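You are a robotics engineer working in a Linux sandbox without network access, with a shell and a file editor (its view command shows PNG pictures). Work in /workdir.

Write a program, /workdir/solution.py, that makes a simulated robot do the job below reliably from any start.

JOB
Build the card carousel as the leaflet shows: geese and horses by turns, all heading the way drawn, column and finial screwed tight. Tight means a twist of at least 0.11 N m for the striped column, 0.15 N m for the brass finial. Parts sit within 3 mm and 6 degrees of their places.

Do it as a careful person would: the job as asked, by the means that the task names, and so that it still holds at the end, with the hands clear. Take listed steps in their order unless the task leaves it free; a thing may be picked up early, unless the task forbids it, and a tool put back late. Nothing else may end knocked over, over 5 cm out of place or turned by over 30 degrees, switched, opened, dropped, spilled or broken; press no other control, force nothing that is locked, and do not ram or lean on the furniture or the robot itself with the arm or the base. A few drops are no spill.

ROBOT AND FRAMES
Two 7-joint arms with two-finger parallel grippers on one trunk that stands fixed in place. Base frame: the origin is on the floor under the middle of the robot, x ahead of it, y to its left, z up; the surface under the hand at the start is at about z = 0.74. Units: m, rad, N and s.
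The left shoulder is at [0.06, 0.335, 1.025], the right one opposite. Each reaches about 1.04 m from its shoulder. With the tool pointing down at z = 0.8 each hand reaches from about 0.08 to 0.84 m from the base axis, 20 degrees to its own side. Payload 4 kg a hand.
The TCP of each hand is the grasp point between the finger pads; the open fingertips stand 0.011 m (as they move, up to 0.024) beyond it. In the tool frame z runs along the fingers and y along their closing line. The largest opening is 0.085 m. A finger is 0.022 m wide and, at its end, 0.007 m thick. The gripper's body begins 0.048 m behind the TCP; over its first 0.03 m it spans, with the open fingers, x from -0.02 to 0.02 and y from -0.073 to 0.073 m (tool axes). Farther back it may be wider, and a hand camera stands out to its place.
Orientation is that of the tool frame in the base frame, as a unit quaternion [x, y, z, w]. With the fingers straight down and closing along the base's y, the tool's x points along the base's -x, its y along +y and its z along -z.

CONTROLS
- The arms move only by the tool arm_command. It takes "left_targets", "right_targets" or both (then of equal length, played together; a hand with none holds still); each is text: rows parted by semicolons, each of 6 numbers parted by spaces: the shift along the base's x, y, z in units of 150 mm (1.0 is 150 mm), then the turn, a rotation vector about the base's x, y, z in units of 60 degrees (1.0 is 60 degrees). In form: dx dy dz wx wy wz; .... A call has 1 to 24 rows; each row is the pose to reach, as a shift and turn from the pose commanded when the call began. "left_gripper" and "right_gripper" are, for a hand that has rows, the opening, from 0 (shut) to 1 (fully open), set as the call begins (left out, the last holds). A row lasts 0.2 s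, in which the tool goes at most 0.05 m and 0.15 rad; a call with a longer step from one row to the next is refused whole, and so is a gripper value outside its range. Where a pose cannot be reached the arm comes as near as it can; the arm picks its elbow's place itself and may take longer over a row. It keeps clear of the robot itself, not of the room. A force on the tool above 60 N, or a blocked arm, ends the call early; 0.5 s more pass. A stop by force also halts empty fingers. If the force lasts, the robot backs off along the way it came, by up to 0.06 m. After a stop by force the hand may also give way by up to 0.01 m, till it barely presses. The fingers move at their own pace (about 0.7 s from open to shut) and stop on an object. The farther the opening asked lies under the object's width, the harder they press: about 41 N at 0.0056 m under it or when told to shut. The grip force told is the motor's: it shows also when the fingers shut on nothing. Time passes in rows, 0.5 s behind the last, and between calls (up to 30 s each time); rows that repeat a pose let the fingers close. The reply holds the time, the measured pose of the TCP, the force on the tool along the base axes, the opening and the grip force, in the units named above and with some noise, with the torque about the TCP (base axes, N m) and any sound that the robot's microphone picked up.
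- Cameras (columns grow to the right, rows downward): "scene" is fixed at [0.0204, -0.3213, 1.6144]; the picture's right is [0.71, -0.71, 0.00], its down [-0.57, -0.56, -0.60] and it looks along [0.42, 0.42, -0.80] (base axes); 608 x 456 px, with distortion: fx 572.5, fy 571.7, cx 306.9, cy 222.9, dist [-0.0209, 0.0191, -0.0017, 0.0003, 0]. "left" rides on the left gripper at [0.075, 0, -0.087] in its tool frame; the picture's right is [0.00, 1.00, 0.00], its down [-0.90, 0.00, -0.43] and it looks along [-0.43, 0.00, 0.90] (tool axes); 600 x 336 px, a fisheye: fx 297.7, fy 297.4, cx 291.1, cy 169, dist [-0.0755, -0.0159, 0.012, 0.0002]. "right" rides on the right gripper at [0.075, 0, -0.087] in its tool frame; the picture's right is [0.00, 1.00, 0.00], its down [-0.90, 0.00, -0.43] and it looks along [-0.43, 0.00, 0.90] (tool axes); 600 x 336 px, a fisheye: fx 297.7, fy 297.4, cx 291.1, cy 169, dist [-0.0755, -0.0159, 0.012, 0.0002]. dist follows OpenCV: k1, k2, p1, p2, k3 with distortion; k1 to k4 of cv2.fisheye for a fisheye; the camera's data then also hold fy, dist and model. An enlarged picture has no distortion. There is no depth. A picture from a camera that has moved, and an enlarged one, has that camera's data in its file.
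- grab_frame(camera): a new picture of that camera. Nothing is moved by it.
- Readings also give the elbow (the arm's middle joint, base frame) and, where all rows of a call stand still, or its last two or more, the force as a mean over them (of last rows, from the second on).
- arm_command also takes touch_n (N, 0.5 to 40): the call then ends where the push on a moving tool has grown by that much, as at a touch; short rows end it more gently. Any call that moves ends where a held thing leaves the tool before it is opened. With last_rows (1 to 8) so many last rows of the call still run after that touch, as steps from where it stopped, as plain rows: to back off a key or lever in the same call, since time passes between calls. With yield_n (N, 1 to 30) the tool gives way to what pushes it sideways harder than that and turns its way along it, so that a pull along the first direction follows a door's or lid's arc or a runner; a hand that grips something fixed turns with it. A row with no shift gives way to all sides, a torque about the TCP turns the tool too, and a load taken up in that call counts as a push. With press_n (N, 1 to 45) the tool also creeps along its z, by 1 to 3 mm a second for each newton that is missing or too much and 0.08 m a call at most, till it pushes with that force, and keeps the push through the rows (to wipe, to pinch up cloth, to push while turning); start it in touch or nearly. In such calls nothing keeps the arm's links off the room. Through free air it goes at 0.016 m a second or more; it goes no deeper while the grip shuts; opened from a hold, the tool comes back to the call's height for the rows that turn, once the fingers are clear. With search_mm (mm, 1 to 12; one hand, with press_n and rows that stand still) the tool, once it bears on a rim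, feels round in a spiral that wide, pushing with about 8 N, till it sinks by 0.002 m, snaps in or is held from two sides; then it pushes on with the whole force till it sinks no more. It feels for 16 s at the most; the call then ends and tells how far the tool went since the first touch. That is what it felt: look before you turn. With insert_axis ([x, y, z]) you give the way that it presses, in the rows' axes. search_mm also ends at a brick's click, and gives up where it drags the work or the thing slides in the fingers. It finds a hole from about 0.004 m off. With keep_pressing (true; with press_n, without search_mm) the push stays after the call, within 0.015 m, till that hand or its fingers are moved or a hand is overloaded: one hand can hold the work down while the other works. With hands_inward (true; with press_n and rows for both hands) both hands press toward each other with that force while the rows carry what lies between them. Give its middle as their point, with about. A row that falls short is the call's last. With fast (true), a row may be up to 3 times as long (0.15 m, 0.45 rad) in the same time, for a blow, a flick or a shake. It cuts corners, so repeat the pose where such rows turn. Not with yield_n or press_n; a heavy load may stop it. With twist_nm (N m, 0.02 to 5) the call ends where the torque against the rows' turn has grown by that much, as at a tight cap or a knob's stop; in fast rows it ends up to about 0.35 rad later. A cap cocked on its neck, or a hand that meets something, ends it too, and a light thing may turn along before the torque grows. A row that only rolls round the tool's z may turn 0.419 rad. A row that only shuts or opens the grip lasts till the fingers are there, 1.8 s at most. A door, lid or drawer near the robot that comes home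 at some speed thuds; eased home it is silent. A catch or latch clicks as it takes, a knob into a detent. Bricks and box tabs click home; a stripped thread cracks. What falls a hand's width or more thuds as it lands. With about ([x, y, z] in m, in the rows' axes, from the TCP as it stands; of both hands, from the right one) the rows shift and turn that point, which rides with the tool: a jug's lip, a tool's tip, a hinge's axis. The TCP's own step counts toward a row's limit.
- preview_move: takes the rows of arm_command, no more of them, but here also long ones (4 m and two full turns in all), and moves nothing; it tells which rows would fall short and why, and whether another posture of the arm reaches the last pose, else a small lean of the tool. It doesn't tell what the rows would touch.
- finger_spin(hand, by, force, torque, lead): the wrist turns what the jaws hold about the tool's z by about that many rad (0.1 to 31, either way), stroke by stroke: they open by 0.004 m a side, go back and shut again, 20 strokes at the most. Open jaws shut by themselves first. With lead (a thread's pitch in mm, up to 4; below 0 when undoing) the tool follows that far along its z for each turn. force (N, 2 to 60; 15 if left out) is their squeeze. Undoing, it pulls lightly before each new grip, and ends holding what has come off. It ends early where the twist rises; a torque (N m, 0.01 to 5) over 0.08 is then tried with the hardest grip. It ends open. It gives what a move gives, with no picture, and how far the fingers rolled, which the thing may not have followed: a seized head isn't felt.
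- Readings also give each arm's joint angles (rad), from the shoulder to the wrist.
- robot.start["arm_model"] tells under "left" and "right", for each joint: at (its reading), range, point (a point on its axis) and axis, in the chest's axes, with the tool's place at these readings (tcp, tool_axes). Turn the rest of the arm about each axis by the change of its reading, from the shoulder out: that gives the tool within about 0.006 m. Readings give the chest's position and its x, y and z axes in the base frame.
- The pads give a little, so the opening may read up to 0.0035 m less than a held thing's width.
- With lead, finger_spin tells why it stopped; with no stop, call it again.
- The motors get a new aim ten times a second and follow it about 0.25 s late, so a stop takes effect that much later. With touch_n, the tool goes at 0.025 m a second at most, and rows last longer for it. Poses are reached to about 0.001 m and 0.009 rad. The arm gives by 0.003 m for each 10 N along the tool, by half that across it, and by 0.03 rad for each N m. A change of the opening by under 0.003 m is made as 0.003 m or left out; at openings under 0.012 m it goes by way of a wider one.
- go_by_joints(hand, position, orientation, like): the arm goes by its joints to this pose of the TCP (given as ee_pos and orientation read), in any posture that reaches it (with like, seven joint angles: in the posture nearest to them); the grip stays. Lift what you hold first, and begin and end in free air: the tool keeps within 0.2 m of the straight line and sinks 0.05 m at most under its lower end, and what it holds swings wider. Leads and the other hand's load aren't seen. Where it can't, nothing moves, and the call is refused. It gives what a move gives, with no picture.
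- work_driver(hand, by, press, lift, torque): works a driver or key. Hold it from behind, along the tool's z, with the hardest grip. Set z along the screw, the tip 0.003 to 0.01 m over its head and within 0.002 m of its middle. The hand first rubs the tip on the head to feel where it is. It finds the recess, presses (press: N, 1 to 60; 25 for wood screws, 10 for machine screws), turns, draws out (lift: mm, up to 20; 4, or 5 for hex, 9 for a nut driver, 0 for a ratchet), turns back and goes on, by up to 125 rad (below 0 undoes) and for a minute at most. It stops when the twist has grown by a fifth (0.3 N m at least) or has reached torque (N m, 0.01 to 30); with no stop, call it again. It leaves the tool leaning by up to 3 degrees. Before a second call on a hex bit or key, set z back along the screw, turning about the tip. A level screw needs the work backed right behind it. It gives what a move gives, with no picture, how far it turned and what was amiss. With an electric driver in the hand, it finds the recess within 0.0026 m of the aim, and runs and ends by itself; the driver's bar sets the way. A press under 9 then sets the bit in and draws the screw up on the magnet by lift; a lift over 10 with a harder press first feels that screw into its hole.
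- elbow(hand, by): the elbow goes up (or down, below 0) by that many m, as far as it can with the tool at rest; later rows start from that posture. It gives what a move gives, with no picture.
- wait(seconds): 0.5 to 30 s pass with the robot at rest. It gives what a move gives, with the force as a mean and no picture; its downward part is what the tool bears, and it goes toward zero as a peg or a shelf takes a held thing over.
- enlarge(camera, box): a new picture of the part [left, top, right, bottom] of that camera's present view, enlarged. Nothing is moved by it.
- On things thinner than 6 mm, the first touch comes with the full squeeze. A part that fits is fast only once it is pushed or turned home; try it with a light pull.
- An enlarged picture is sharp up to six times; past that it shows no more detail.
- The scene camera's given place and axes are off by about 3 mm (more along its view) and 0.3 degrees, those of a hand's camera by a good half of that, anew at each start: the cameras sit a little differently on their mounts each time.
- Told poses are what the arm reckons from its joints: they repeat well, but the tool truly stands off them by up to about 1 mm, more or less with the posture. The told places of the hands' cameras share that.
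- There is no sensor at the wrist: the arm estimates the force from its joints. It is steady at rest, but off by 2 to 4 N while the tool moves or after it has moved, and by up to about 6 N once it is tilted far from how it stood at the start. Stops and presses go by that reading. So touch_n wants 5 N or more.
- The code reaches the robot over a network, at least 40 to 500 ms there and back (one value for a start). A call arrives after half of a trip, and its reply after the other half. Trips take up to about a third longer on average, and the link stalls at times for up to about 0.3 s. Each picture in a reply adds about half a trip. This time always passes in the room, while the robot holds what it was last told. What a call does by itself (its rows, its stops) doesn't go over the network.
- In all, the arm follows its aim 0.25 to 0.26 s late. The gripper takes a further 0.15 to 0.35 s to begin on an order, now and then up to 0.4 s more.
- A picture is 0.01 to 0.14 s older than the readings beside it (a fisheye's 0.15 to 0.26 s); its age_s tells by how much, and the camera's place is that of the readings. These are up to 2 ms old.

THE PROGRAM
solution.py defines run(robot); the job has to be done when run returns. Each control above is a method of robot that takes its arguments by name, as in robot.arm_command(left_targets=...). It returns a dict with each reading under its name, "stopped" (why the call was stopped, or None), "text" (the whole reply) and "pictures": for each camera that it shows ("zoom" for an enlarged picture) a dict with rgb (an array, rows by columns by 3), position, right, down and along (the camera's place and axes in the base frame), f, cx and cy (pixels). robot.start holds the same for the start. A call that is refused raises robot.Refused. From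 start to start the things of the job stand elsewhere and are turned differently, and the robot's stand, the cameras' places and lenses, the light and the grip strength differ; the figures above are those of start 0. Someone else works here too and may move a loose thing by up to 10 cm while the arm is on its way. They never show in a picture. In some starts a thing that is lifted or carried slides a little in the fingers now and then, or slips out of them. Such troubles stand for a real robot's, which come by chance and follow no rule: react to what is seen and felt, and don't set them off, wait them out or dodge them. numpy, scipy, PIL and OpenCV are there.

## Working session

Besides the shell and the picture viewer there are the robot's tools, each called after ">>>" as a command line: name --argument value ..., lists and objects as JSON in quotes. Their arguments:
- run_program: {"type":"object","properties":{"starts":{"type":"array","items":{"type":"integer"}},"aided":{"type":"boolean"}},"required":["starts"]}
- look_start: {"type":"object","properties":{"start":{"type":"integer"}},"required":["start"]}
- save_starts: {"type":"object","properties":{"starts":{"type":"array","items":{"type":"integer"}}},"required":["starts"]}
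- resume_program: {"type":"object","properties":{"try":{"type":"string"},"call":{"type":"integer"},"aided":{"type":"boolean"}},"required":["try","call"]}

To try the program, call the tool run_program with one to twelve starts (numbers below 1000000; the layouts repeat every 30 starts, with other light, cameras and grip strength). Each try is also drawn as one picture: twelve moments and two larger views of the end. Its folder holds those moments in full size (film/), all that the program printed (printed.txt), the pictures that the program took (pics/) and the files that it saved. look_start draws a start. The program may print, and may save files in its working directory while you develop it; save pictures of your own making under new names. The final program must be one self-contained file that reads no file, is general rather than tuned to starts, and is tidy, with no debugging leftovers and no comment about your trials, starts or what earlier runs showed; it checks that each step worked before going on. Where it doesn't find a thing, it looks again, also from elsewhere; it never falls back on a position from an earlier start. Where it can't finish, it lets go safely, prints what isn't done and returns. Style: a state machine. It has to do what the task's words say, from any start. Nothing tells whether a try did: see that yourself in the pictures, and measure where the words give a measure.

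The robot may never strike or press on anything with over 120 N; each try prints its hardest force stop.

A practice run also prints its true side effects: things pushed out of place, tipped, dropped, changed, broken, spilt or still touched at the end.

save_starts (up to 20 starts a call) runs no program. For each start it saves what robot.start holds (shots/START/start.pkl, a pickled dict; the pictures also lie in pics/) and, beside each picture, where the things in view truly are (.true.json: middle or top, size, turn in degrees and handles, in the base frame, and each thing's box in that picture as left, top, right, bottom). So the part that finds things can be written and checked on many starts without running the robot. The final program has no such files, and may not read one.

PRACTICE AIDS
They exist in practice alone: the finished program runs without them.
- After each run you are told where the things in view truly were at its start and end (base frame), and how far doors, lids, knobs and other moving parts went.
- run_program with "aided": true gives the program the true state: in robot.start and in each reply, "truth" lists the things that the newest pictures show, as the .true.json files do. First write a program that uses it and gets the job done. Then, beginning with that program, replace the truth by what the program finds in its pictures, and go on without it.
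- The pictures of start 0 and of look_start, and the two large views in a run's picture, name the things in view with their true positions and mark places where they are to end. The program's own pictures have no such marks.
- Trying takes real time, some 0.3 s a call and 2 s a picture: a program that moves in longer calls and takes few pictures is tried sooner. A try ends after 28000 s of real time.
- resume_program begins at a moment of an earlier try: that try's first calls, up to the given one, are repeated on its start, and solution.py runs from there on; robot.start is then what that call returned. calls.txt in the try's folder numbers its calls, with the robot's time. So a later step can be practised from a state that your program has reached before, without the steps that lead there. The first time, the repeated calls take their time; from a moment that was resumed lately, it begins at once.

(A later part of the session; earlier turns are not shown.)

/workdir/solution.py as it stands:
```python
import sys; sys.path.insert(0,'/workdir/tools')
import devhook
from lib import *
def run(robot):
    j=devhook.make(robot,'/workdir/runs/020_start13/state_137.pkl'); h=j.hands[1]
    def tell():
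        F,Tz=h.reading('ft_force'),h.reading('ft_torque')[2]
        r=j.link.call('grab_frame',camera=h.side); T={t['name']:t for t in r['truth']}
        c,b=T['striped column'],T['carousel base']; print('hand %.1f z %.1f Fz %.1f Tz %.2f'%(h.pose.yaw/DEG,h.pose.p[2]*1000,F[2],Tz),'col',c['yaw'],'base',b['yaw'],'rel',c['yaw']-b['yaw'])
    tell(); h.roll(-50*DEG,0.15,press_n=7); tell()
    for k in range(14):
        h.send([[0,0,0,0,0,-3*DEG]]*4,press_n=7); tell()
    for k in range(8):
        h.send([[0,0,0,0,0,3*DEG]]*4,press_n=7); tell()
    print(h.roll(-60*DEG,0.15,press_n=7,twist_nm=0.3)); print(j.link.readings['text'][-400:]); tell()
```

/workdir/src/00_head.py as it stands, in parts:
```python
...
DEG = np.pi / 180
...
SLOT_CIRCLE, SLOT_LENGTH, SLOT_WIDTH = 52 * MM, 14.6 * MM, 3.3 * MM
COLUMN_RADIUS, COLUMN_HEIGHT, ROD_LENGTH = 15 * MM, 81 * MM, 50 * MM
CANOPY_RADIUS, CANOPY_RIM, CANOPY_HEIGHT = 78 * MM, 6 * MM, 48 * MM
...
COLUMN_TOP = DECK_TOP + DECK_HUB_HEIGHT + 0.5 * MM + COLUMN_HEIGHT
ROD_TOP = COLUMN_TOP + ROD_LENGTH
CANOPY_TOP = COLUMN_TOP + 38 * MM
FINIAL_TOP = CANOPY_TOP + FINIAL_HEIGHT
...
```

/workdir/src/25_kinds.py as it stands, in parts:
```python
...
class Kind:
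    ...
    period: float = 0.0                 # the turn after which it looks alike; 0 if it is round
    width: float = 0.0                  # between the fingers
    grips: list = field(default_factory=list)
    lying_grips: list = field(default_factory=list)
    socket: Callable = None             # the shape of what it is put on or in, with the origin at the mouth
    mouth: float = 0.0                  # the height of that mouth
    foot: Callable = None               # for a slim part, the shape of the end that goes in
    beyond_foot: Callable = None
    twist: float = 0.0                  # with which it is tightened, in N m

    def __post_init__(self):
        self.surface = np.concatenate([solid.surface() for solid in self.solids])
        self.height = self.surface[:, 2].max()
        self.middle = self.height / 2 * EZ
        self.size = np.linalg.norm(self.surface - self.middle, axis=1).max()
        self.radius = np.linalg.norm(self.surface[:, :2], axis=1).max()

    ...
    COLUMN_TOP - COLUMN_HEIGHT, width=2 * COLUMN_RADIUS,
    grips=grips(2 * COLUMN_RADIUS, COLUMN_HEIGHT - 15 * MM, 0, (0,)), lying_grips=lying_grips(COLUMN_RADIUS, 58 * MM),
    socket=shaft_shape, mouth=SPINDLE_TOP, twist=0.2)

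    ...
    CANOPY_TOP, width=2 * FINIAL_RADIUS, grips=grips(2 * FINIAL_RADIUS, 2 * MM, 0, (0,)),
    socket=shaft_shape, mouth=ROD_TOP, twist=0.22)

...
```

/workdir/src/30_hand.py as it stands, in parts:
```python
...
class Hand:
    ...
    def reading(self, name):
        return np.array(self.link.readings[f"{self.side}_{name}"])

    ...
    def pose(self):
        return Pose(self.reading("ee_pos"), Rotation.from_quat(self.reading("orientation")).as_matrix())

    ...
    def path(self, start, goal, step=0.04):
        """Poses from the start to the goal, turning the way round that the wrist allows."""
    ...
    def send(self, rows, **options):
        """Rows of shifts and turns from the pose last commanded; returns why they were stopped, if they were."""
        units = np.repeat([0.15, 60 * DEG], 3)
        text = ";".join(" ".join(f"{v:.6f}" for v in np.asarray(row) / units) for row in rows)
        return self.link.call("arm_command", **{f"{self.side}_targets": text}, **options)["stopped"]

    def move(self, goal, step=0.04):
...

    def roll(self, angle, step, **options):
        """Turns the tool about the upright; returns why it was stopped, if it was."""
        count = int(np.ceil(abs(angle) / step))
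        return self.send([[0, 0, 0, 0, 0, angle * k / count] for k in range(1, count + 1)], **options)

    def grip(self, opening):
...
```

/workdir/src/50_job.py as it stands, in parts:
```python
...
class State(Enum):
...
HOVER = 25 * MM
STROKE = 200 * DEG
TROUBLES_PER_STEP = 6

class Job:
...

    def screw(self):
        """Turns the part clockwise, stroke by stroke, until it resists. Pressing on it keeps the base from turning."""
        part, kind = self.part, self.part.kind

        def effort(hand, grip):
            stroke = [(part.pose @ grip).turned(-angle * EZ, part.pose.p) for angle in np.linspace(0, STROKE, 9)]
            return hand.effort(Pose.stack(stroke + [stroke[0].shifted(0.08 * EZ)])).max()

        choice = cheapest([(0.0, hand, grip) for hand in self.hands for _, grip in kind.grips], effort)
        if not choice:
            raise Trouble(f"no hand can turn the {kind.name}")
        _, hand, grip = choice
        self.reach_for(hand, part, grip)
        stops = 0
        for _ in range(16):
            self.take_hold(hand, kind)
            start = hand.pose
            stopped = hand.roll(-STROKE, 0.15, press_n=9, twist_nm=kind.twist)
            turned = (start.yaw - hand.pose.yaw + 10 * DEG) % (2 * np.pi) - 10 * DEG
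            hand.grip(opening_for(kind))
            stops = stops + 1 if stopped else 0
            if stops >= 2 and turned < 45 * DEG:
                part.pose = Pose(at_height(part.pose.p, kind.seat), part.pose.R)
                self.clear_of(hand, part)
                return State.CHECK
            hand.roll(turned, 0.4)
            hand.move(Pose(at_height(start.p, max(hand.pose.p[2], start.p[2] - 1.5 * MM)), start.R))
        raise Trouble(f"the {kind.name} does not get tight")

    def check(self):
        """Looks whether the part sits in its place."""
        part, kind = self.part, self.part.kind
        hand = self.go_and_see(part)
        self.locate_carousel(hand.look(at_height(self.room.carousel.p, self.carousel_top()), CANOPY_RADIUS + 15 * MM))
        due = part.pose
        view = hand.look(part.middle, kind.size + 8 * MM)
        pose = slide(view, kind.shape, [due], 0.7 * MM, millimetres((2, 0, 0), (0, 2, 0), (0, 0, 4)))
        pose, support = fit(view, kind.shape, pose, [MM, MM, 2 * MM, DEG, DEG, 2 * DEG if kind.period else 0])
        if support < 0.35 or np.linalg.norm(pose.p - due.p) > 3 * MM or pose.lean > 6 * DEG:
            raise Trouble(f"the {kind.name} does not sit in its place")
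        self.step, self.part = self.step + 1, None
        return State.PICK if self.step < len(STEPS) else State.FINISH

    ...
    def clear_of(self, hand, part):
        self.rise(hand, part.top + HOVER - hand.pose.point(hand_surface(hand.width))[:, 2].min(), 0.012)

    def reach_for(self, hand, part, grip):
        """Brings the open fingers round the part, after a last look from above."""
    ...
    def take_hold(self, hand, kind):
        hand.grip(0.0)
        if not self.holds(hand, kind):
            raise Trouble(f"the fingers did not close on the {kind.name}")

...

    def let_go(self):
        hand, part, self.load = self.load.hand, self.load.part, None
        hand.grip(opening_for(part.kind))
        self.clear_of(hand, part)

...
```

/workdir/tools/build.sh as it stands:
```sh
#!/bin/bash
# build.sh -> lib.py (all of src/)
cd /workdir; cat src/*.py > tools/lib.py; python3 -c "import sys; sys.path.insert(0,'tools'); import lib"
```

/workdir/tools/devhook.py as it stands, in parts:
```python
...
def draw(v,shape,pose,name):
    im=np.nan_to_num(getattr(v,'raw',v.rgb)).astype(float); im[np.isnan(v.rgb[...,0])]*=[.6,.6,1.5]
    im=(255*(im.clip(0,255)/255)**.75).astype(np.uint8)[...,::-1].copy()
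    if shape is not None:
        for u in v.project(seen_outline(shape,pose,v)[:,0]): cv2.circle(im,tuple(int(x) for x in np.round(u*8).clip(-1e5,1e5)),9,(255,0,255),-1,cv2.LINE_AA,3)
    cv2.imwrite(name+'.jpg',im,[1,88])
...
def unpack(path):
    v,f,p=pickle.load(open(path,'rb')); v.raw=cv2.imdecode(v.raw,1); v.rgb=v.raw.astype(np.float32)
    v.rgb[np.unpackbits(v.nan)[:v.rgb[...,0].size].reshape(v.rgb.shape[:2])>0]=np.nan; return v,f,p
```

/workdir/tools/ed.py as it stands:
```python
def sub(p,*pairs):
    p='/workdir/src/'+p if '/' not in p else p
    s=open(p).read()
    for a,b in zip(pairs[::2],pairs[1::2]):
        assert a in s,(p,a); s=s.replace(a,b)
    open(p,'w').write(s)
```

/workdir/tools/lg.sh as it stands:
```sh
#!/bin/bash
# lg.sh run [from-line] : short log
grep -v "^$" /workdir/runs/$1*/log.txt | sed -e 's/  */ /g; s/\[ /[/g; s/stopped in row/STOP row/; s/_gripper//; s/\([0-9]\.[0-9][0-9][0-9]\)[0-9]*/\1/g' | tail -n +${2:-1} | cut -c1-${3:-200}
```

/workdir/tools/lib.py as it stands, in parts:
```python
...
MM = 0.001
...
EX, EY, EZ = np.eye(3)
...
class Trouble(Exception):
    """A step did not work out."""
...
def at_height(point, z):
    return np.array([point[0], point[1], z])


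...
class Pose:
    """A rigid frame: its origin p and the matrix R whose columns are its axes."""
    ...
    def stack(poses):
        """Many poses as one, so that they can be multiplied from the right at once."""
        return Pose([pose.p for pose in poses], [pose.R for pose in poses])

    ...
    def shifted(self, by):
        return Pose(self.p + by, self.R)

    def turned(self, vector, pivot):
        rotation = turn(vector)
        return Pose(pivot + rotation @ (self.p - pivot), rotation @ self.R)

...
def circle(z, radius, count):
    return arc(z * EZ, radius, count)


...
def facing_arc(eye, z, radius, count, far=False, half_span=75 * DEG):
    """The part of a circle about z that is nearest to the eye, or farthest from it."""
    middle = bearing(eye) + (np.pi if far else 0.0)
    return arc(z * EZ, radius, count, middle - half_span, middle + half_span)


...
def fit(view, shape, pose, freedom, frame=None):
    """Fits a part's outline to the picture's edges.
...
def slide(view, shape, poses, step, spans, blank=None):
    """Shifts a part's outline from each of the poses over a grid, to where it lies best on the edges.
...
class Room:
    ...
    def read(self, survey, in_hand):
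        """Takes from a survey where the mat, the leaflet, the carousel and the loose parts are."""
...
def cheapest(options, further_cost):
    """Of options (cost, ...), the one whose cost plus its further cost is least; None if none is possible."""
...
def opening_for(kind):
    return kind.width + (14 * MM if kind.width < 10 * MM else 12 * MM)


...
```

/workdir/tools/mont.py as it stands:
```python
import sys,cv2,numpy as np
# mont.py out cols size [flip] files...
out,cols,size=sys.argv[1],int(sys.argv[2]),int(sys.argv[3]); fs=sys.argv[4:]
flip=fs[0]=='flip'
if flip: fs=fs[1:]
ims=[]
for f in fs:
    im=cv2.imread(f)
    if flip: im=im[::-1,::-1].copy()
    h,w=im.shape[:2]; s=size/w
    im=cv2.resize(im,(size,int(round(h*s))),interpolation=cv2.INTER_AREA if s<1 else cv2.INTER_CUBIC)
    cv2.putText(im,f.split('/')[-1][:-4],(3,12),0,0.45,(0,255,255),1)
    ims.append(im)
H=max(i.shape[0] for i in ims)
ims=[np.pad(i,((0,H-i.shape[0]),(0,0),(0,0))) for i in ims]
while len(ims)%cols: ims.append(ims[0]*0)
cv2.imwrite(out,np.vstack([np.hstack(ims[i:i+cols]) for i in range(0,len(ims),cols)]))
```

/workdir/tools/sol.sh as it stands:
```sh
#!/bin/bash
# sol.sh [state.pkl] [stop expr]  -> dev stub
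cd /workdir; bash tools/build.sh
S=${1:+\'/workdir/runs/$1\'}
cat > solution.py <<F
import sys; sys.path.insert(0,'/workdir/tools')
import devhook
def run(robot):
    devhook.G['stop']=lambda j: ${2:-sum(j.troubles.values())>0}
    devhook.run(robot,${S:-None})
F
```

>>> resume_program --try "021_start13" --call 182 --aided true

```text
start 13: the program ran to its end; ended at 376 s after 49 calls; force stops 0; side effects: cr column is still touched; picture: runs/022_start13/film.png
truly, at the start (base frame, m): carousel base middle [0.467, -0.12, 0.78], turned -90.0 degrees; plastic washer middle [0.302, 0.016, 0.759], turned -90.0 degrees; carousel deck middle [0.289, 0.139, 0.762], turned -161.0 degrees; carousel goose middle [0.441, -0.275, 0.801], turned -90.0 degrees; carousel horse middle [0.441, -0.35, 0.801], turned -90.0 degrees; carousel goose middle [0.521, -0.425, 0.801], turned -90.0 degrees; carousel horse middle [0.521, -0.275, 0.801], turned -90.0 degrees; carousel goose middle [0.521, -0.35, 0.801], turned -90.0 degrees; carousel horse middle [0.441, -0.425, 0.801], turned -90.0 degrees; striped canopy middle [0.495, 0.145, 0.773], turned -90.0 degrees; pennant flag middle [0.331, -0.372, 0.777], turned -90.0 degrees; striped column middle [0.507, 0.015, 0.814], turned -90.0 degrees; brass finial middle [0.325, -0.162, 0.762], turned 128.0 degrees; carousel project board middle [0.412, -0.12, 0.751], turned -90.0 degrees; carousel leaflet middle [0.757, -0.12, 0.873], turned -88.0 degrees; scalloped mount middle [0.573, -0.665, 0.799], turned -90.0 degrees
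truly, at the end (base frame, m): carousel base middle [0.467, -0.117, 0.78], turned -89.0 degrees; carousel deck middle [0.467, -0.117, 0.786], turned -100.0 degrees; carousel goose middle [0.441, -0.274, 0.801], turned -90.0 degrees; carousel horse middle [0.441, -0.35, 0.801], turned -90.0 degrees; carousel goose middle [0.521, -0.425, 0.801], turned -90.0 degrees; carousel horse middle [0.521, -0.275, 0.801], turned -90.0 degrees; carousel goose middle [0.521, -0.35, 0.801], turned -90.0 degrees; carousel horse middle [0.441, -0.425, 0.801], turned -90.0 degrees; striped canopy middle [0.495, 0.145, 0.773], turned -90.0 degrees; pennant flag middle [0.331, -0.372, 0.777], turned -90.0 degrees; striped column middle [0.467, -0.117, 0.865], turned 17.0 degrees; brass finial middle [0.325, -0.162, 0.762], turned 128.0 degrees; carousel project board middle [0.412, -0.119, 0.751], turned -90.0 degrees; carousel leaflet middle [0.757, -0.12, 0.873], turned -88.0 degrees
hand -45.0 z 893.1 Fz 0.4 Tz 0.01 col 94.0 base -90.0 rel 184.0
hand -94.6 z 892.9 Fz 6.2 Tz 0.08 col 45.0 base -90.0 rel 135.0
hand -97.7 z 892.9 Fz 6.2 Tz 0.07 col 42.0 base -90.0 rel 132.0
hand -100.8 z 892.8 Fz 7.0 Tz 0.01 col 39.0 base -90.0 rel 129.0
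hand -103.6 z 892.8 Fz 7.0 Tz 0.01 col 36.0 base -90.0 rel 126.0
hand -106.7 z 892.8 Fz 6.8 Tz 0.06 col 33.0 base -90.0 rel 123.0
hand -109.5 z 892.8 Fz 7.2 Tz 0.10 col 30.0 base -90.0 rel 120.0
hand -112.7 z 892.8 Fz 6.3 Tz 0.11 col 27.0 base -90.0 rel 117.0
hand -115.5 z 892.8 Fz 7.7 Tz 0.07 col 24.0 base -91.0 rel 115.0
hand -118.5 z 892.8 Fz 6.2 Tz 0.08 col 21.0 base -91.0 rel 112.0
hand -121.2 z 892.8 Fz 6.9 Tz 0.16 col 18.0 base -91.0 rel 109.0
hand -124.5 z 892.7 Fz 6.7 Tz 0.14 col 15.0 base -91.0 rel 106.0
hand -127.6 z 892.6 Fz 6.6 Tz 0.15 col 14.0 base -91.0 rel 105.0
hand -130.3 z 892.4 Fz 7.6 Tz 0.27 col 14.0 base -91.0 rel 105.0
hand -133.3 z 892.2 Fz 7.9 Tz 0.22 col 14.0 base -91.0 rel 105.0
hand -136.2 z 892.0 Fz 7.1 Tz 0.36 col 14.0 base -91.0 rel 105.0
hand -134.5 z 892.0 Fz 5.4 Tz -0.23 col 15.0 base -91.0 rel 106.0
hand -131.2 z 891.9 Fz 7.1 Tz -0.22 col 18.0 base -91.0 rel 109.0
hand -128.0 z 891.9 Fz 5.8 Tz -0.20 col 20.0 base -91.0 rel 111.0
hand -125.4 z 891.9 Fz 7.0 Tz -0.17 col 23.0 base -91.0 rel 114.0
hand -122.3 z 891.9 Fz 7.7 Tz -0.10 col 26.0 base -91.0 rel 117.0
hand -119.1 z 891.9 Fz 7.6 Tz -0.06 col 29.0 base -91.0 rel 120.0
hand -116.0 z 891.9 Fz 5.6 Tz -0.10 col 32.0 base -91.0 rel 123.0
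hand -113.1 z 891.9 Fz 6.0 Tz -0.05 col 35.0 base -91.0 rel 126.0
stopped in row 4 (right hand): the torque grew by the amount asked; the commanded pose is now the measured one
rce: 20.3
right_joint angles: [-0.183, 0.866, -1.196, 1.662, 0.843, 1.227, -0.44]
right_elbow: [0.3691, -0.3968, 1.3019]
right joints allow a turn about the tool's z of: [4.363, -3.84]
chest position: [0.0002, 0.0001, 1.0248]
chest axes: [[1.0, 0.0, 0.0], [0.0, 1.0, 0.0], [0.0, 0.0, 1.0]]
stopped in row 4 (right hand): the torque grew by the amount asked; the commanded pose is now the measured one
hand -136.1 z 891.6 Fz 0.9 Tz 0.05 col 17.0 base -89.0 rel 106.0
```

```bash
cd /workdir
python3 - <<'E'
import sys; sys.path.insert(0,'tools')
from ed import sub
s=open('src/50_job.py').read()
a=s.index('    def screw(self):'); b=s.index('    def check(self):')
s=s[:a]+'''    def screw(self):
        """Turns the part clockwise, stroke by stroke, until it is tight."""
        part, kind = self.part, self.part.kind

        def effort(hand, grip):
            stroke = [(part.pose @ grip).turned(-angle * EZ, part.pose.p) for angle in np.linspace(0, STROKE + SNUG, 9)]
            return hand.effort(Pose.stack(stroke + [stroke[0].shifted(0.08 * EZ)])).max()

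        choice = cheapest([(0.0, hand, grip) for hand in self.hands for _, grip in kind.grips], effort)
        if not choice:
            raise Trouble(f"no hand can turn the {kind.name}")
        _, hand, grip = choice
        self.reach_for(hand, part, grip)
        start = part.pose @ grip
        for _ in range(14):
            if self.stroke(hand, kind) > kind.twist:
                part.pose = Pose(at_height(part.pose.p, kind.seat), part.pose.R)
                self.clear_of(hand, part)
                return State.CHECK
            hand.roll((start.yaw - hand.pose.yaw + 10 * DEG) % (2 * np.pi) - 10 * DEG, 0.4, start.p - hand.pose.p)
        raise Trouble(f"the {kind.name} does not get tight")

'''+s[b:]
a=s.index('    def let_go(self):')
s=s[:a]+'''    def stroke(self, hand, kind):
        """Grips, turns clockwise and lets go; returns the twist that the fingers bore at the end.

        Pressing down keeps the base from turning along. A stop by twist turns the hand back a little,
        so a short slow turn follows it, in which the fingers slip if the part is tight.
        """
        self.take_hold(hand, kind)
        if hand.roll(-STROKE, 0.16, press_n=PRESS, twist_nm=0.25):
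            hand.roll(-SNUG, 0.07, press_n=PRESS)
        loaded = hand.reading("ft_torque")[2]
        hand.grip(opening_for(kind))
        return loaded - hand.reading("ft_torque")[2]

'''+s[a:]
s=s.replace("STROKE = 200 * DEG\n","STROKE, SNUG, PRESS = 190 * DEG, 30 * DEG, 6.0\n")
open('src/50_job.py','w').write(s)
sub('30_hand.py','''    def roll(self, angle, step, **options):
        """Turns the tool about the upright; returns why it was stopped, if it was."""
        count = int(np.ceil(abs(angle) / step))
        return self.send([[0, 0, 0, 0, 0, angle * k / count] for k in range(1, count + 1)], **options)
''','''    def roll(self, angle, step, shift=np.zeros(3), **options):
        """Turns the tool about the upright, after a small shift; returns why it was stopped, if it was."""
        angles = np.linspace(0, angle, int(abs(angle) / step) + 2)
        return self.send([np.append(shift, a * EZ) for a in (*angles, angle)], **options)
''')
sub('25_kinds.py','COLUMN_HEIGHT - 15 * MM, 0, (0,))','COLUMN_HEIGHT - 13 * MM, 0, (0,))','twist=0.2)','twist=0.11)','twist=0.22)','twist=0.15)',
'# with which it is tightened, in N m','# the least twist that counts as tight, in N m')
E
tools/sol.sh 020_start13/state_137.pkl
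```

```text
(no output)
```

>>> resume_program --try "020_start13" --call 137 --aided true

```text
start 13: the program ran to its end; ended at 345 s after 38 calls; force stops 0; side effects: none; picture: runs/023_start13/film.png
truly, at the start (base frame, m): carousel base middle [0.467, -0.12, 0.78], turned -90.0 degrees; plastic washer middle [0.302, 0.016, 0.759], turned -90.0 degrees; carousel deck middle [0.289, 0.139, 0.762], turned -161.0 degrees; carousel goose middle [0.441, -0.275, 0.801], turned -90.0 degrees; carousel horse middle [0.441, -0.35, 0.801], turned -90.0 degrees; carousel goose middle [0.521, -0.425, 0.801], turned -90.0 degrees; carousel horse middle [0.521, -0.275, 0.801], turned -90.0 degrees; carousel goose middle [0.521, -0.35, 0.801], turned -90.0 degrees; carousel horse middle [0.441, -0.425, 0.801], turned -90.0 degrees; striped canopy middle [0.495, 0.145, 0.773], turned -90.0 degrees; pennant flag middle [0.331, -0.372, 0.777], turned -90.0 degrees; striped column middle [0.507, 0.015, 0.814], turned -90.0 degrees; brass finial middle [0.325, -0.162, 0.762], turned 128.0 degrees; carousel project board middle [0.412, -0.12, 0.751], turned -90.0 degrees; carousel leaflet middle [0.757, -0.12, 0.873], turned -88.0 degrees; scalloped mount middle [0.573, -0.665, 0.799], turned -90.0 degrees
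truly, at the end (base frame, m): carousel base middle [0.467, -0.117, 0.78], turned -90.0 degrees; carousel deck middle [0.466, -0.116, 0.786], turned -101.0 degrees; carousel goose middle [0.441, -0.274, 0.801], turned -90.0 degrees; carousel horse middle [0.441, -0.35, 0.801], turned -90.0 degrees; carousel goose middle [0.521, -0.425, 0.801], turned -90.0 degrees; carousel horse middle [0.521, -0.275, 0.801], turned -90.0 degrees; carousel goose middle [0.521, -0.35, 0.801], turned -90.0 degrees; carousel horse middle [0.441, -0.425, 0.801], turned -90.0 degrees; striped canopy middle [0.495, 0.145, 0.773], turned -90.0 degrees; pennant flag middle [0.331, -0.372, 0.777], turned -90.0 degrees; striped column middle [0.467, -0.117, 0.865], turned 15.0 degrees; brass finial middle [0.325, -0.162, 0.762], turned 128.0 degrees; carousel project board middle [0.412, -0.119, 0.751], turned -90.0 degrees; carousel leaflet middle [0.757, -0.12, 0.873], turned -88.0 degrees
CHECK, step 3: the column does not sit in its place
```

```bash
cd /workdir; tools/lg.sh 023 | grep -v "'right': 0.0" | cut -c1-150; python3 tools/mont.py /tmp/m.png 3 420 runs/023*/f*.jpg
```

```text
[137 0s] == SCREW column 2 t=237
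[139 3s] r {'right': 0.494} p [469.5 -119.4 980.9] F [1.1 -1.3 0.4] Tz 0.00 w 42.0 g 0 
[140 4s] f001_column_measure sup 0.80 p [467.5 -119.1 800.5] d [-1.3 0.3 -2.5] loc [0.6 1.2 -2.5] rot [0. 0. 0.]
[142 8s] r {'touch_n': 10} p [467.4 -119.1 892. ] F [1.7 0. 0.2] Tz -0.02 w 42.0 g 0 
[144 16s] r {'press_n': 6.0, 'twist_nm': 0.25} p [467.5 -119. 891.9] F [1.1 -0.8 0.2] Tz 0.09 w 29.6 g 20 STOP row 5 (right hand): the torque grew by 
[145 23s] r {'press_n': 6.0} p [467.9 -119. 891.8] F [-1.5 0.5 7.8] Tz 0.01 w 29.6 g 20 
[146 26s] r {'right': 0.494} p [467.9 -119.1 891.9] F [0.3 0.7 2.2] Tz -0.02 w 41.5 g 0 
[149 47s] r {'press_n': 6.0, 'twist_nm': 0.25} p [468.3 -119.3 888.7] F [1.2 -2.1 5.1] Tz 0.02 w 29.9 g 20 
[150 50s] r {'right': 0.494} p [468.4 -119.3 888.8] F [1.8 -0.1 -0.1] Tz 0.00 w 41.5 g 0 
[153 71s] r {'press_n': 6.0, 'twist_nm': 0.25} p [468.1 -120.1 888.9] F [4.3 -1.7 4.8] Tz -0.05 w 29.9 g 19 
[154 73s] r {'right': 0.494} p [468. -120.2 888.8] F [1.9 -0.4 1.1] Tz -0.07 w 41.5 g 0 
[157 96s] r {'press_n': 6.0, 'twist_nm': 0.25} p [467.7 -120. 889. ] F [2.2 -4.4 7.2] Tz -0.07 w 29.6 g 20 
[158 99s] r {'right': 0.494} p [467.7 -120.1 889. ] F [1.7 0.5 1.9] Tz -0.05 w 41.5 g 0 
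[161 122s] r {'press_n': 6.0, 'twist_nm': 0.25} p [467. -119. 888.9] F [0.7 -4.7 5.8] Tz 0.05 w 29.9 g 19 
[162 125s] r {'right': 0.494} p [467. -119. 888.9] F [0.4 0.7 0.1] Tz 0.04 w 42.0 g 0 
[165 152s] r {'press_n': 6.0, 'twist_nm': 0.25} p [466.5 -117.4 889.2] F [1.9 -0.3 6.9] Tz 0.11 w 29.6 g 19 
[166 154s] r {'right': 0.494} p [466.6 -117.5 889.2] F [2.2 1.8 1. ] Tz 0.09 w 42.3 g 0 
[169 170s] r {'press_n': 6.0, 'twist_nm': 0.25} p [466.1 -118.3 889.6] F [0.8 -0.4 1.2] Tz -0.04 w 29.9 g 20 STOP row 10 (right hand): the torque grew
[170 176s] r {'press_n': 6.0} p [466.2 -118.1 888.8] F [-0.5 -0.3 6.9] Tz 0.39 w 29.6 g 20 
[171 179s] r {'right': 0.494} p [466.1 -118.1 888.8] F [-0.2 0.2 2.3] Tz 0.00 w 41.5 g 0 
[172 181s] == CHECK column 2 t=341
[174 184s] f002_column_locate_carousel sup 0.66 p [467. -116.2 0. ] d [-0.9 2.5 0. ] loc [-1.4 2.3 0. ] rot [0. 0. 0.]
[175 185s] f003_column_check sup 0.87 p [467.3 -118. 796.3] d [0.7 -1.5 -3.2] loc [-1.6 -0.3 -3.2] rot [-0.7 0.1 0. ]
[175 185s] !! TROUBLE the column does not sit in its place
[175 185s] == RECOVER column 2 t=344
```

View /tmp/m.png

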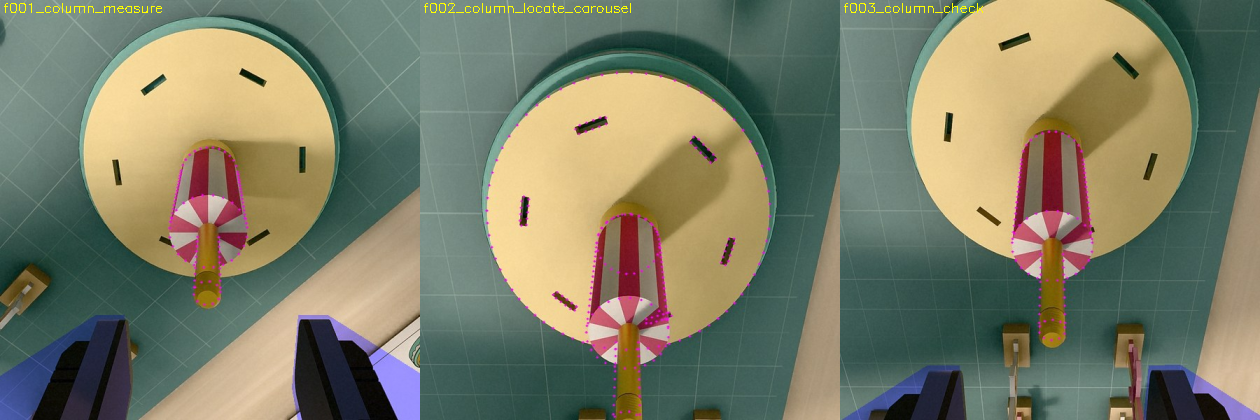

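```bash
cd /workdir; tools/lg.sh 023 | grep "'right': 0.0" | cut -c1-150; cat > /tmp/a.py <<'E'
import sys; sys.path.insert(0,'/workdir/tools')
import devhook,glob
from lib import *
F=lib_fit=devhook.lib.fit.__closure__[0].cell_contents if 0 else None
import importlib.util
sp=importlib.util.spec_from_file_location('l2','/workdir/tools/lib.py'); l2=importlib.util.module_from_spec(sp); sys.modules['l2']=l2; sp.loader.exec_module(l2)
for f,z in (('020_start13/f001_column_measure',749),('020_start13/f002_column_measure',749),('023_start13/f001_column_measure',803.5),('023_start13/f003_column_check',799.5)):
    v,a,p=devhook.unpack('/workdir/runs/'+f+'.pkl')
    P=Pose(at_height(p.p,z*MM)); out=[]
    for name,shape,z0 in (('foot',lambda e:facing_arc(e,0,15*MM,20),0),('top',lambda e:circle(81*MM,15*MM,40),81),('tip',lambda e:circle(130*MM,4*MM,20),130)):
        g=l2.slide(v,shape,[P],0.3*MM,(MM*EX,MM*EY,5*MM*EZ)); q,s=l2.fit(v,shape,g,[.5*MM,.5*MM,2*MM,0,0,0]); out.append('%s %.1f (%.2f) xy %s'%(name,q.p[2]*1000-z+z0,s,(q.p-P.p)[:2]*1000))
    print(f,*out,sep=' | ')
v,a,p=devhook.unpack('/workdir/runs/020_start13/f001_column_measure.pkl'); devhook.draw(v,column_shape,Pose(at_height(p.p,.749)),'/tmp/c1')
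v,a,p=devhook.unpack('/workdir/runs/023_start13/f003_column_check.pkl'); devhook.draw(v,column_shape,Pose([.467,-.117,.7995]),'/tmp/c2')
E
python3 /tmp/a.py; python3 tools/mont.py /tmp/m.png 2 600 /tmp/c1.jpg /tmp/c2.jpg
```

```text
[143 10s] r {'right': 0.0} p [467.2 -119.2 892. ] F [-0.3 0.9 0.7] Tz -0.07 w 29.6 g 20 
[148 30s] r {'right': 0.0} p [467.7 -119.2 889.2] F [0.2 -0.8 0.9] Tz 0.04 w 29.9 g 20 
[152 55s] r {'right': 0.0} p [466.7 -118.8 889.5] F [3. 2.5 0.3] Tz 0.01 w 29.9 g 20 
[156 80s] r {'right': 0.0} p [465.6 -117.6 889.5] F [-0.3 -1.5 0.5] Tz 0.11 w 29.6 g 20 
[160 105s] r {'right': 0.0} p [465.4 -116.9 889.9] F [0. -0.4 2.2] Tz -0.03 w 29.9 g 20 
[164 129s] r {'right': 0.0} p [466.2 -117.2 890.2] F [0.4 -1.3 0.8] Tz -0.02 w 29.6 g 20 
[168 160s] r {'right': 0.0} p [467.3 -118.4 890. ] F [2.1 -0.3 1.6] Tz -0.07 w 29.9 g 19 
020_start13/f001_column_measure | foot 0.5 (1.00) xy [ 0.7 -0.8] | top 77.5 (0.72) xy [ 0.2 -0.2] | tip 129.3 (0.70) xy [ 0.  -0.9]
020_start13/f002_column_measure | foot 3.2 (1.00) xy [ 0.8 -0.4] | top 78.3 (0.82) xy [ 0.1 -0.2] | tip 128.7 (0.90) xy [-0.2 -0. ]
023_start13/f001_column_measure | foot -4.9 (0.75) xy [ 0.7 -0.9] | top 77.8 (0.85) xy [ 0.1 -0.1] | tip 131.2 (0.75) xy [-0.8  1.1]
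023_start13/f003_column_check | foot -1.5 (0.95) xy [0.  0.6] | top 78.5 (0.93) xy [0.2 1.3] | tip 129.4 (0.60) xy [0.3 1. ]
```

View /tmp/m.png

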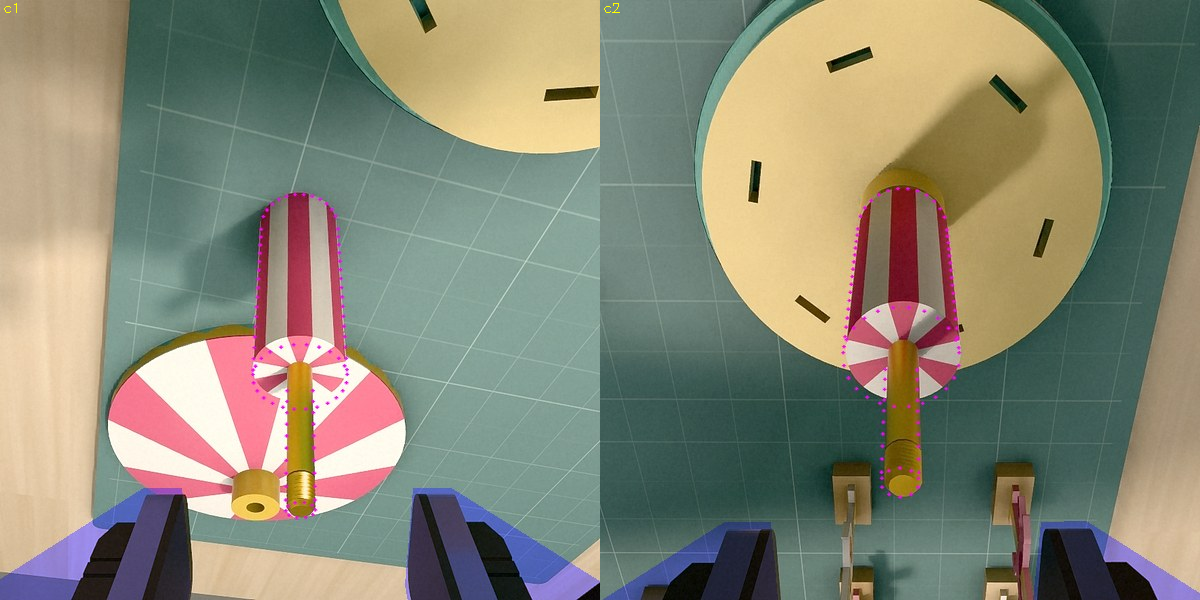

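```bash
cd /workdir
python3 - <<'E'
import sys; sys.path.insert(0,'tools')
from ed import sub
sub('00_head.py','15 * MM, 81 * MM, 50 * MM','15 * MM, 78 * MM, 53 * MM','CANOPY_TOP = COLUMN_TOP + 38 * MM','CANOPY_TOP = ROD_TOP - 13 * MM')
sub('25_kinds.py','COLUMN_HEIGHT - 13 * MM, 0, (0,))','COLUMN_HEIGHT - 11 * MM, 0, (0,))')
sub('50_job.py','''- 10 * DEG, 0.4, start.p - hand.pose.p)
''','''- 10 * DEG, 0.4)
            hand.move(start)
''')
sub('30_hand.py','''    def roll(self, angle, step, shift=np.zeros(3), **options):
        """Turns the tool about the upright, after a small shift; returns why it was stopped, if it was."""
        angles = np.linspace(0, angle, int(abs(angle) / step) + 2)
        return self.send([np.append(shift, a * EZ) for a in (*angles, angle)], **options)
''','''    def roll(self, angle, step, **options):
        """Turns the tool about the upright; returns why it was stopped, if it was."""
        angles = np.linspace(0, angle, int(abs(angle) / step) + 2)
        return self.send([[0, 0, 0, 0, 0, a] for a in (*angles, angle)], **options)
''')
E
tools/sol.sh 023_start13/state_172.pkl
```

```text
(no output)
```

>>> resume_program --try "023_start13" --call 172 --aided true

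```text
start 13: the program ran to its end; ended at 494 s after 115 calls; force stops 0; side effects: cr goose0 is still touched; picture: runs/024_start13/film.png
truly, at the start (base frame, m): carousel base middle [0.467, -0.12, 0.78], turned -90.0 degrees; plastic washer middle [0.302, 0.016, 0.759], turned -90.0 degrees; carousel deck middle [0.289, 0.139, 0.762], turned -161.0 degrees; carousel goose middle [0.441, -0.275, 0.801], turned -90.0 degrees; carousel horse middle [0.441, -0.35, 0.801], turned -90.0 degrees; carousel goose middle [0.521, -0.425, 0.801], turned -90.0 degrees; carousel horse middle [0.521, -0.275, 0.801], turned -90.0 degrees; carousel goose middle [0.521, -0.35, 0.801], turned -90.0 degrees; carousel horse middle [0.441, -0.425, 0.801], turned -90.0 degrees; striped canopy middle [0.495, 0.145, 0.773], turned -90.0 degrees; pennant flag middle [0.331, -0.372, 0.777], turned -90.0 degrees; striped column middle [0.507, 0.015, 0.814], turned -90.0 degrees; brass finial middle [0.325, -0.162, 0.762], turned 128.0 degrees; carousel project board middle [0.412, -0.12, 0.751], turned -90.0 degrees; carousel leaflet middle [0.757, -0.12, 0.873], turned -88.0 degrees; scalloped mount middle [0.573, -0.665, 0.799], turned -90.0 degrees
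truly, at the end (base frame, m): carousel base middle [0.467, -0.117, 0.78], turned -90.0 degrees; carousel deck middle [0.466, -0.117, 0.786], turned -100.0 degrees; carousel goose middle [0.503, -0.082, 0.836], turned 139.0 degrees; carousel horse middle [0.441, -0.35, 0.801], turned -90.0 degrees; carousel goose middle [0.521, -0.425, 0.801], turned -90.0 degrees; carousel horse middle [0.521, -0.275, 0.801], turned -90.0 degrees; carousel goose middle [0.521, -0.35, 0.801], turned -90.0 degrees; carousel horse middle [0.441, -0.425, 0.801], turned -90.0 degrees; striped canopy middle [0.495, 0.145, 0.773], turned -90.0 degrees; pennant flag middle [0.331, -0.372, 0.777], turned -90.0 degrees; striped column middle [0.467, -0.117, 0.865], turned 15.0 degrees; brass finial middle [0.325, -0.162, 0.762], turned 128.0 degrees; carousel project board middle [0.412, -0.119, 0.751], turned -90.0 degrees; carousel leaflet middle [0.757, -0.12, 0.873], turned -88.0 degrees
MOUNT, step 4: the goose does not go into its seat
```

```bash
cd /workdir; tools/lg.sh 024 | cut -c1-150 | head -48; python3 tools/mont.py /tmp/m.png 4 380 runs/024*/f*.jpg
```

```text
[172 0s] == CHECK column 2 t=341
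[174 3s] f001_column_locate_carousel sup 0.63 p [466.9 -116.3 0. ] d [-1. 2.4 0. ] loc [-1.5 2.2 0. ] rot [0. 0. 0.]
[175 4s] f002_column_check sup 0.84 p [467.3 -117.4 798.4] d [0.7 -0.7 -1.1] loc [-0.9 -0.5 -1.1] rot [0.1 0.1 0. ]
[175 4s] == PICK goose 3 t=344
[177 8s] f003_goose_measure sup 0.68 p [443.4 -274.2 751.1] d [0.4 0.8 0.7] loc [-0.8 0.3 0.7] rot [0. 0. 1.7]
[177 8s] plan 0.34 right z [0.04, 0.57, -0.82] x [-0.06, -0.82, -0.57]
[179 13s] r {'right': 0.2} p [443. -278.6 904.6] F [2.8 0.1 0.5] Tz 0.27 w 16.8 g 0 
[180 14s] f004_goose_measure sup 0.48 p [441.6 -285.4 751.2] d [-1.8 -11.2 0. ] loc [11.3 -1. 0. ] rot [0. 0. 1.9]
[182 17s] r {'touch_n': 10} p [441.2 -290.2 853.5] F [2. -1.2 1.2] Tz 0.14 w 16.8 g 0 
[183 19s] r {'right': 0.0} p [441.7 -290.2 853.8] F [1. -1.3 0.3] Tz 0.12 w 3.2 g 15 
[184 23s] == MOUNT goose 3 t=364
[189 41s] f005_goose_locate_carousel sup 0.74 p [467.4 -116.3 0. ] d [0.5 -0. 0. ] loc [0.5 0.1 0. ] rot [0. 0. 0.]
[191 44s] f006_goose_measure_mouth sup 1.00 p [501.7 -77.4 783. ] d [-0. -0.1 0. ] loc [-0. 0.1 0. ] rot [0. 0. 0.]
[191 44s] f007_goose_measure_load sup 1.00 p [506.8 -82. 807.5] d [5. -3.9 0. ] loc [-6.4 -0.4 0. ] rot [0. 0. -0.]
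[192 45s] glance foot [506.83, -81.98, 807.49] bias [0.4 -0.2 -0.2]
[194 48s] glance foot [502.23, -76.78, 791.49] bias [-0. -0.3 0. ]
[196 52s] glance foot [501.44, -77.91, 785.98] bias [0.4 -0.4 -0.3]
[198 57s] glance foot [501.77, -77.38, 790.23] bias [0.3 -0.3 0.1]
[200 61s] glance foot [501.79, -77.34, 785.98] bias [0.4 -0.5 -0.1]
[201 66s] r {'touch_n': 6} p [492.6 -69.2 888.4] F [0.8 1.8 3.5] Tz -0.18 w 2.9 g 16 STOP row 5 (right hand): the force on the tool changed by as much
[202 71s] r {'touch_n': 8} p [492.5 -69.1 888.2] F [2.8 -0.7 3.6] Tz -0.13 w 2.9 g 15 STOP row 6 (right hand): the force on the tool changed by as muc
[204 75s] glance foot [502.15, -76.99, 789.88] bias [0.4 -0.2 -0.2]
[206 79s] glance foot [501.1, -76.11, 785.86] bias [0.4 0.2 -0.1]
[208 84s] glance foot [500.1, -76.41, 790.92] bias [0.7 -0.5 -0.1]
[210 88s] glance foot [500.02, -76.13, 786.06] bias [0.2 -0.1 0.1]
[211 93s] r {'touch_n': 6} p [490.2 -68.1 888.5] F [1.6 3.3 3.6] Tz -0.27 w 2.9 g 15 STOP row 5 (right hand): the force on the tool changed by as much
[212 99s] r {'touch_n': 8} p [490. -67.6 888.3] F [1.3 2.3 4.1] Tz -0.19 w 2.9 g 15 STOP row 6 (right hand): the force on the tool changed by as much 
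[214 103s] glance foot [499.99, -76.65, 789.07] bias [0.8 -0.5 -0.3]
[216 107s] glance foot [503.4, -78.17, 786.1] bias [0.5 -0.5 -0.1]
[218 111s] glance foot [503.11, -78.23, 790.84] bias [0.5 -0.7 0. ]
[220 115s] glance foot [502.88, -78.44, 786.03] bias [0.2 -0.1 -0.1]
[221 120s] r {'touch_n': 6} p [493.2 -70.7 888.4] F [0.2 1.2 2.1] Tz -0.18 w 2.9 g 16 STOP row 5 (right hand): the force on the tool changed by as muc
[222 125s] r {'touch_n': 8} p [493.7 -70.8 888.4] F [-0.5 2.5 4.4] Tz -0.19 w 2.9 g 16 STOP row 5 (right hand): the force on the tool changed by as mu
[224 129s] glance foot [502.98, -78.49, 789.79] bias [0.5 -0.4 -0.3]
[226 133s] glance foot [501.23, -78.25, 785.84] bias [0.7 -0.5 0. ]
[227 138s] r {'touch_n': 6} p [490.9 -70.7 888.1] F [2.5 2.8 3.8] Tz -0.22 w 2.9 g 15 STOP row 5 (right hand): the force on the tool changed by as muc
[228 145s] r {'touch_n': 8} p [490.8 -71. 888.1] F [0.2 1.2 3.5] Tz -0.01 w 2.9 g 16 STOP row 7 (right hand): the force on the tool changed by as much
[230 148s] glance foot [500.17, -79.16, 789.92] bias [0.7 -0.6 0.2]
[232 153s] glance foot [502.15, -76.51, 786.0] bias [0.2 -0.6 0.1]
[233 158s] r {'touch_n': 6} p [493.2 -68.2 888.2] F [0.2 1.6 4.8] Tz -0.18 w 3.2 g 14 STOP row 5 (right hand): the force on the tool changed by as muc
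[234 164s] r {'touch_n': 8} p [493.1 -67.7 888. ] F [1.3 2.4 5.1] Tz -0.35 w 3.2 g 15 STOP row 7 (right hand): the force on the tool changed by as muc
[236 167s] glance foot [502.37, -76.41, 790.39] bias [0.5 -0.6 0.1]
[238 172s] glance foot [499.99, -74.77, 785.82] bias [0.5 -0.2 -0. ]
[240 176s] glance foot [498.51, -75.21, 790.22] bias [0.3 -0.3 -0.4]
[242 181s] glance foot [498.46, -75.18, 785.06] bias [0.7 -0.5 -0.1]
[244 184s] glance foot [499.79, -74.95, 791.07] bias [-0. -0.3 -0.2]
[246 189s] glance foot [499.17, -74.67, 785.87] bias [0.5 -0.1 -0.1]
[247 196s] r {'touch_n': 6} p [490. -67.2 879.1] F [2.9 2. 3.3] Tz -0.35 w 3.2 g 16 STOP row 11 (right hand): the force on the tool changed by as much
```

View /tmp/m.png

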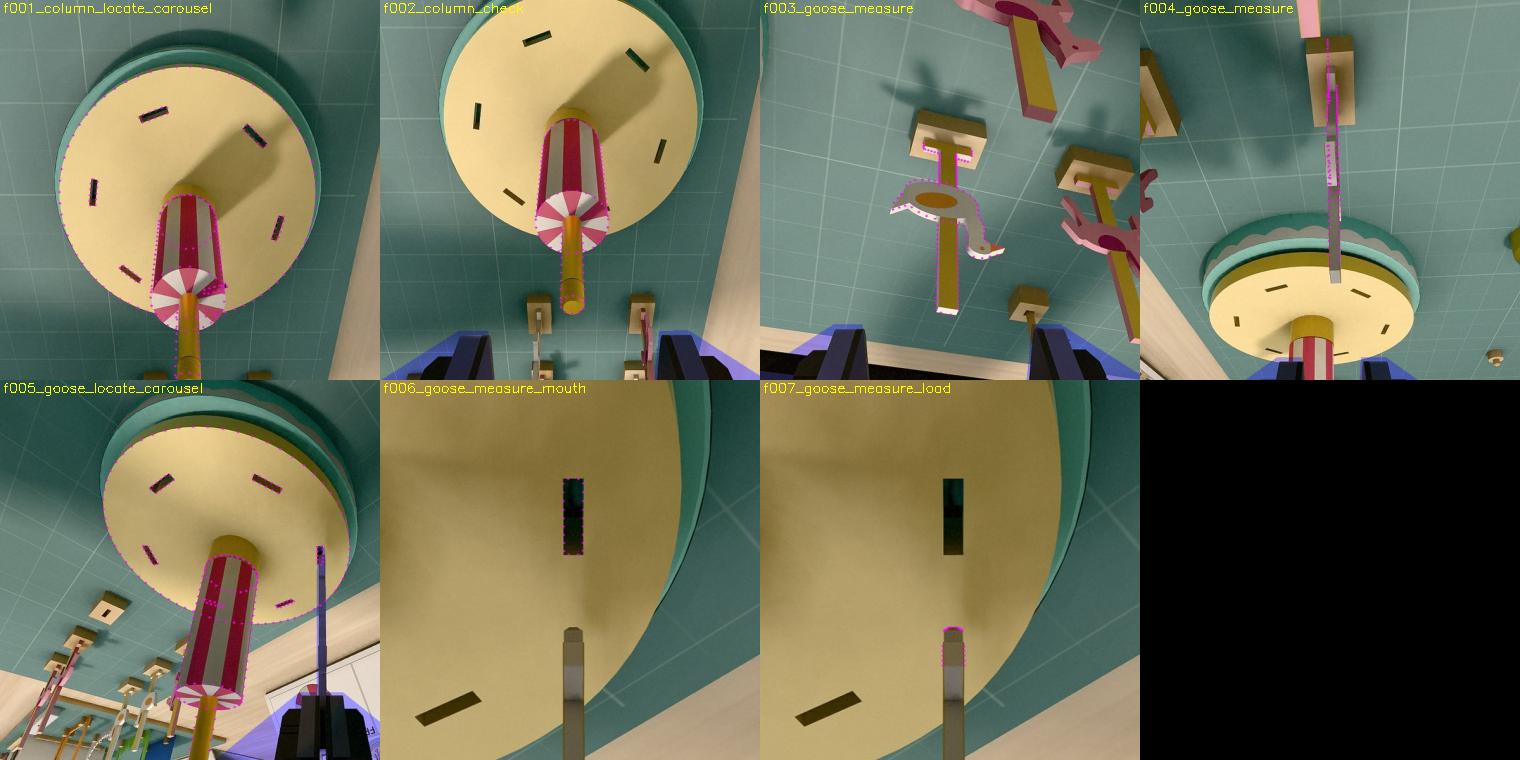

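```bash
cd /workdir; tools/lg.sh 024 49 | cut -c1-150 | grep -v glance | head -12; grep -c . runs/024*/calls.txt; tools/lg.sh 024 | sed -n 16,19p | cut -c1-100; python3 - <<'E'
import sys; sys.path.insert(0,'/workdir/tools')
import devhook
from lib import *
v,a,p=devhook.unpack('/workdir/runs/024_start13/f007_goose_measure_load.pkl'); print(v.tool.p*1000,p.p*1000,v.eye*1000)
E
```

```text
[248 202s] r {'touch_n': 8} p [489.7 -66.9 878.9] F [2.4 2.5 4.2] Tz -0.42 w 3.2 g 15 STOP row 6 (right hand): the force on the tool changed by as muc
[253 215s] r {'touch_n': 6} p [494.4 -71.7 888.4] F [1.5 1.9 3. ] Tz -0.25 w 2.9 g 15 STOP row 4 (right hand): the force on the tool changed by as muc
[254 220s] r {'touch_n': 8} p [494.2 -71.8 888.2] F [1.7 2.1 4.5] Tz -0.31 w 2.9 g 15 STOP row 5 (right hand): the force on the tool changed by as muc
[263 242s] r {'touch_n': 6} p [489.7 -69.8 888.2] F [0.6 0.8 6. ] Tz -0.08 w 2.9 g 15 STOP row 5 (right hand): the force on the tool changed by as muc
[264 248s] r {'touch_n': 8} p [489.7 -69.4 888.1] F [0.8 1.1 3.4] Tz -0.17 w 2.9 g 15 STOP row 6 (right hand): the force on the tool changed by as muc
[273 270s] r {'touch_n': 6} p [494.5 -69.3 888. ] F [2.9 0.7 2. ] Tz -0.26 w 2.9 g 15 STOP row 5 (right hand): the force on the tool changed by as muc
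[274 275s] r {'touch_n': 8} p [494.2 -69. 887.7] F [1.6 1.4 4.3] Tz -0.31 w 2.9 g 15 STOP row 5 (right hand): the force on the tool changed by as much
[279 286s] r {'touch_n': 6} p [492.7 -66.7 887.8] F [2.5 1. 4.4] Tz -0.24 w 2.9 g 16 STOP row 6 (right hand): the force on the tool changed by as much
[280 290s] r {'touch_n': 8} p [492.8 -66.4 887.7] F [0.9 0. 2.6] Tz -0.11 w 2.9 g 15 STOP row 7 (right hand): the force on the tool changed by as much
[285 299s] r {'touch_n': 6} p [492.2 -72. 888.2] F [2.2 2.3 4.8] Tz -0.34 w 2.9 g 15 STOP row 5 (right hand): the force on the tool changed by as much
[286 303s] r {'touch_n': 8} p [492.6 -71.5 888.1] F [1.5 2.2 5.2] Tz -0.35 w 3.2 g 15 STOP row 5 (right hand): the force on the tool changed by as muc
[287 304s] !! TROUBLE the goose does not go into its seat
287
[194 48s] glance foot [502.23, -76.78, 791.49] bias [-0. -0.3 0. ]
[196 52s] glance foot [501.44, -77.91, 785.98] bias [0.4 -0.4 -0.3]
[198 57s] glance foot [501.77, -77.38, 790.23] bias [0.3 -0.3 0.1]
[200 61s] glance foot [501.79, -77.34, 785.98] bias [0.4 -0.5 -0.1]
[498.2 -74.8 910.1] [506.8 -82.  807.5] [416.4  -2.3 935.5]
```

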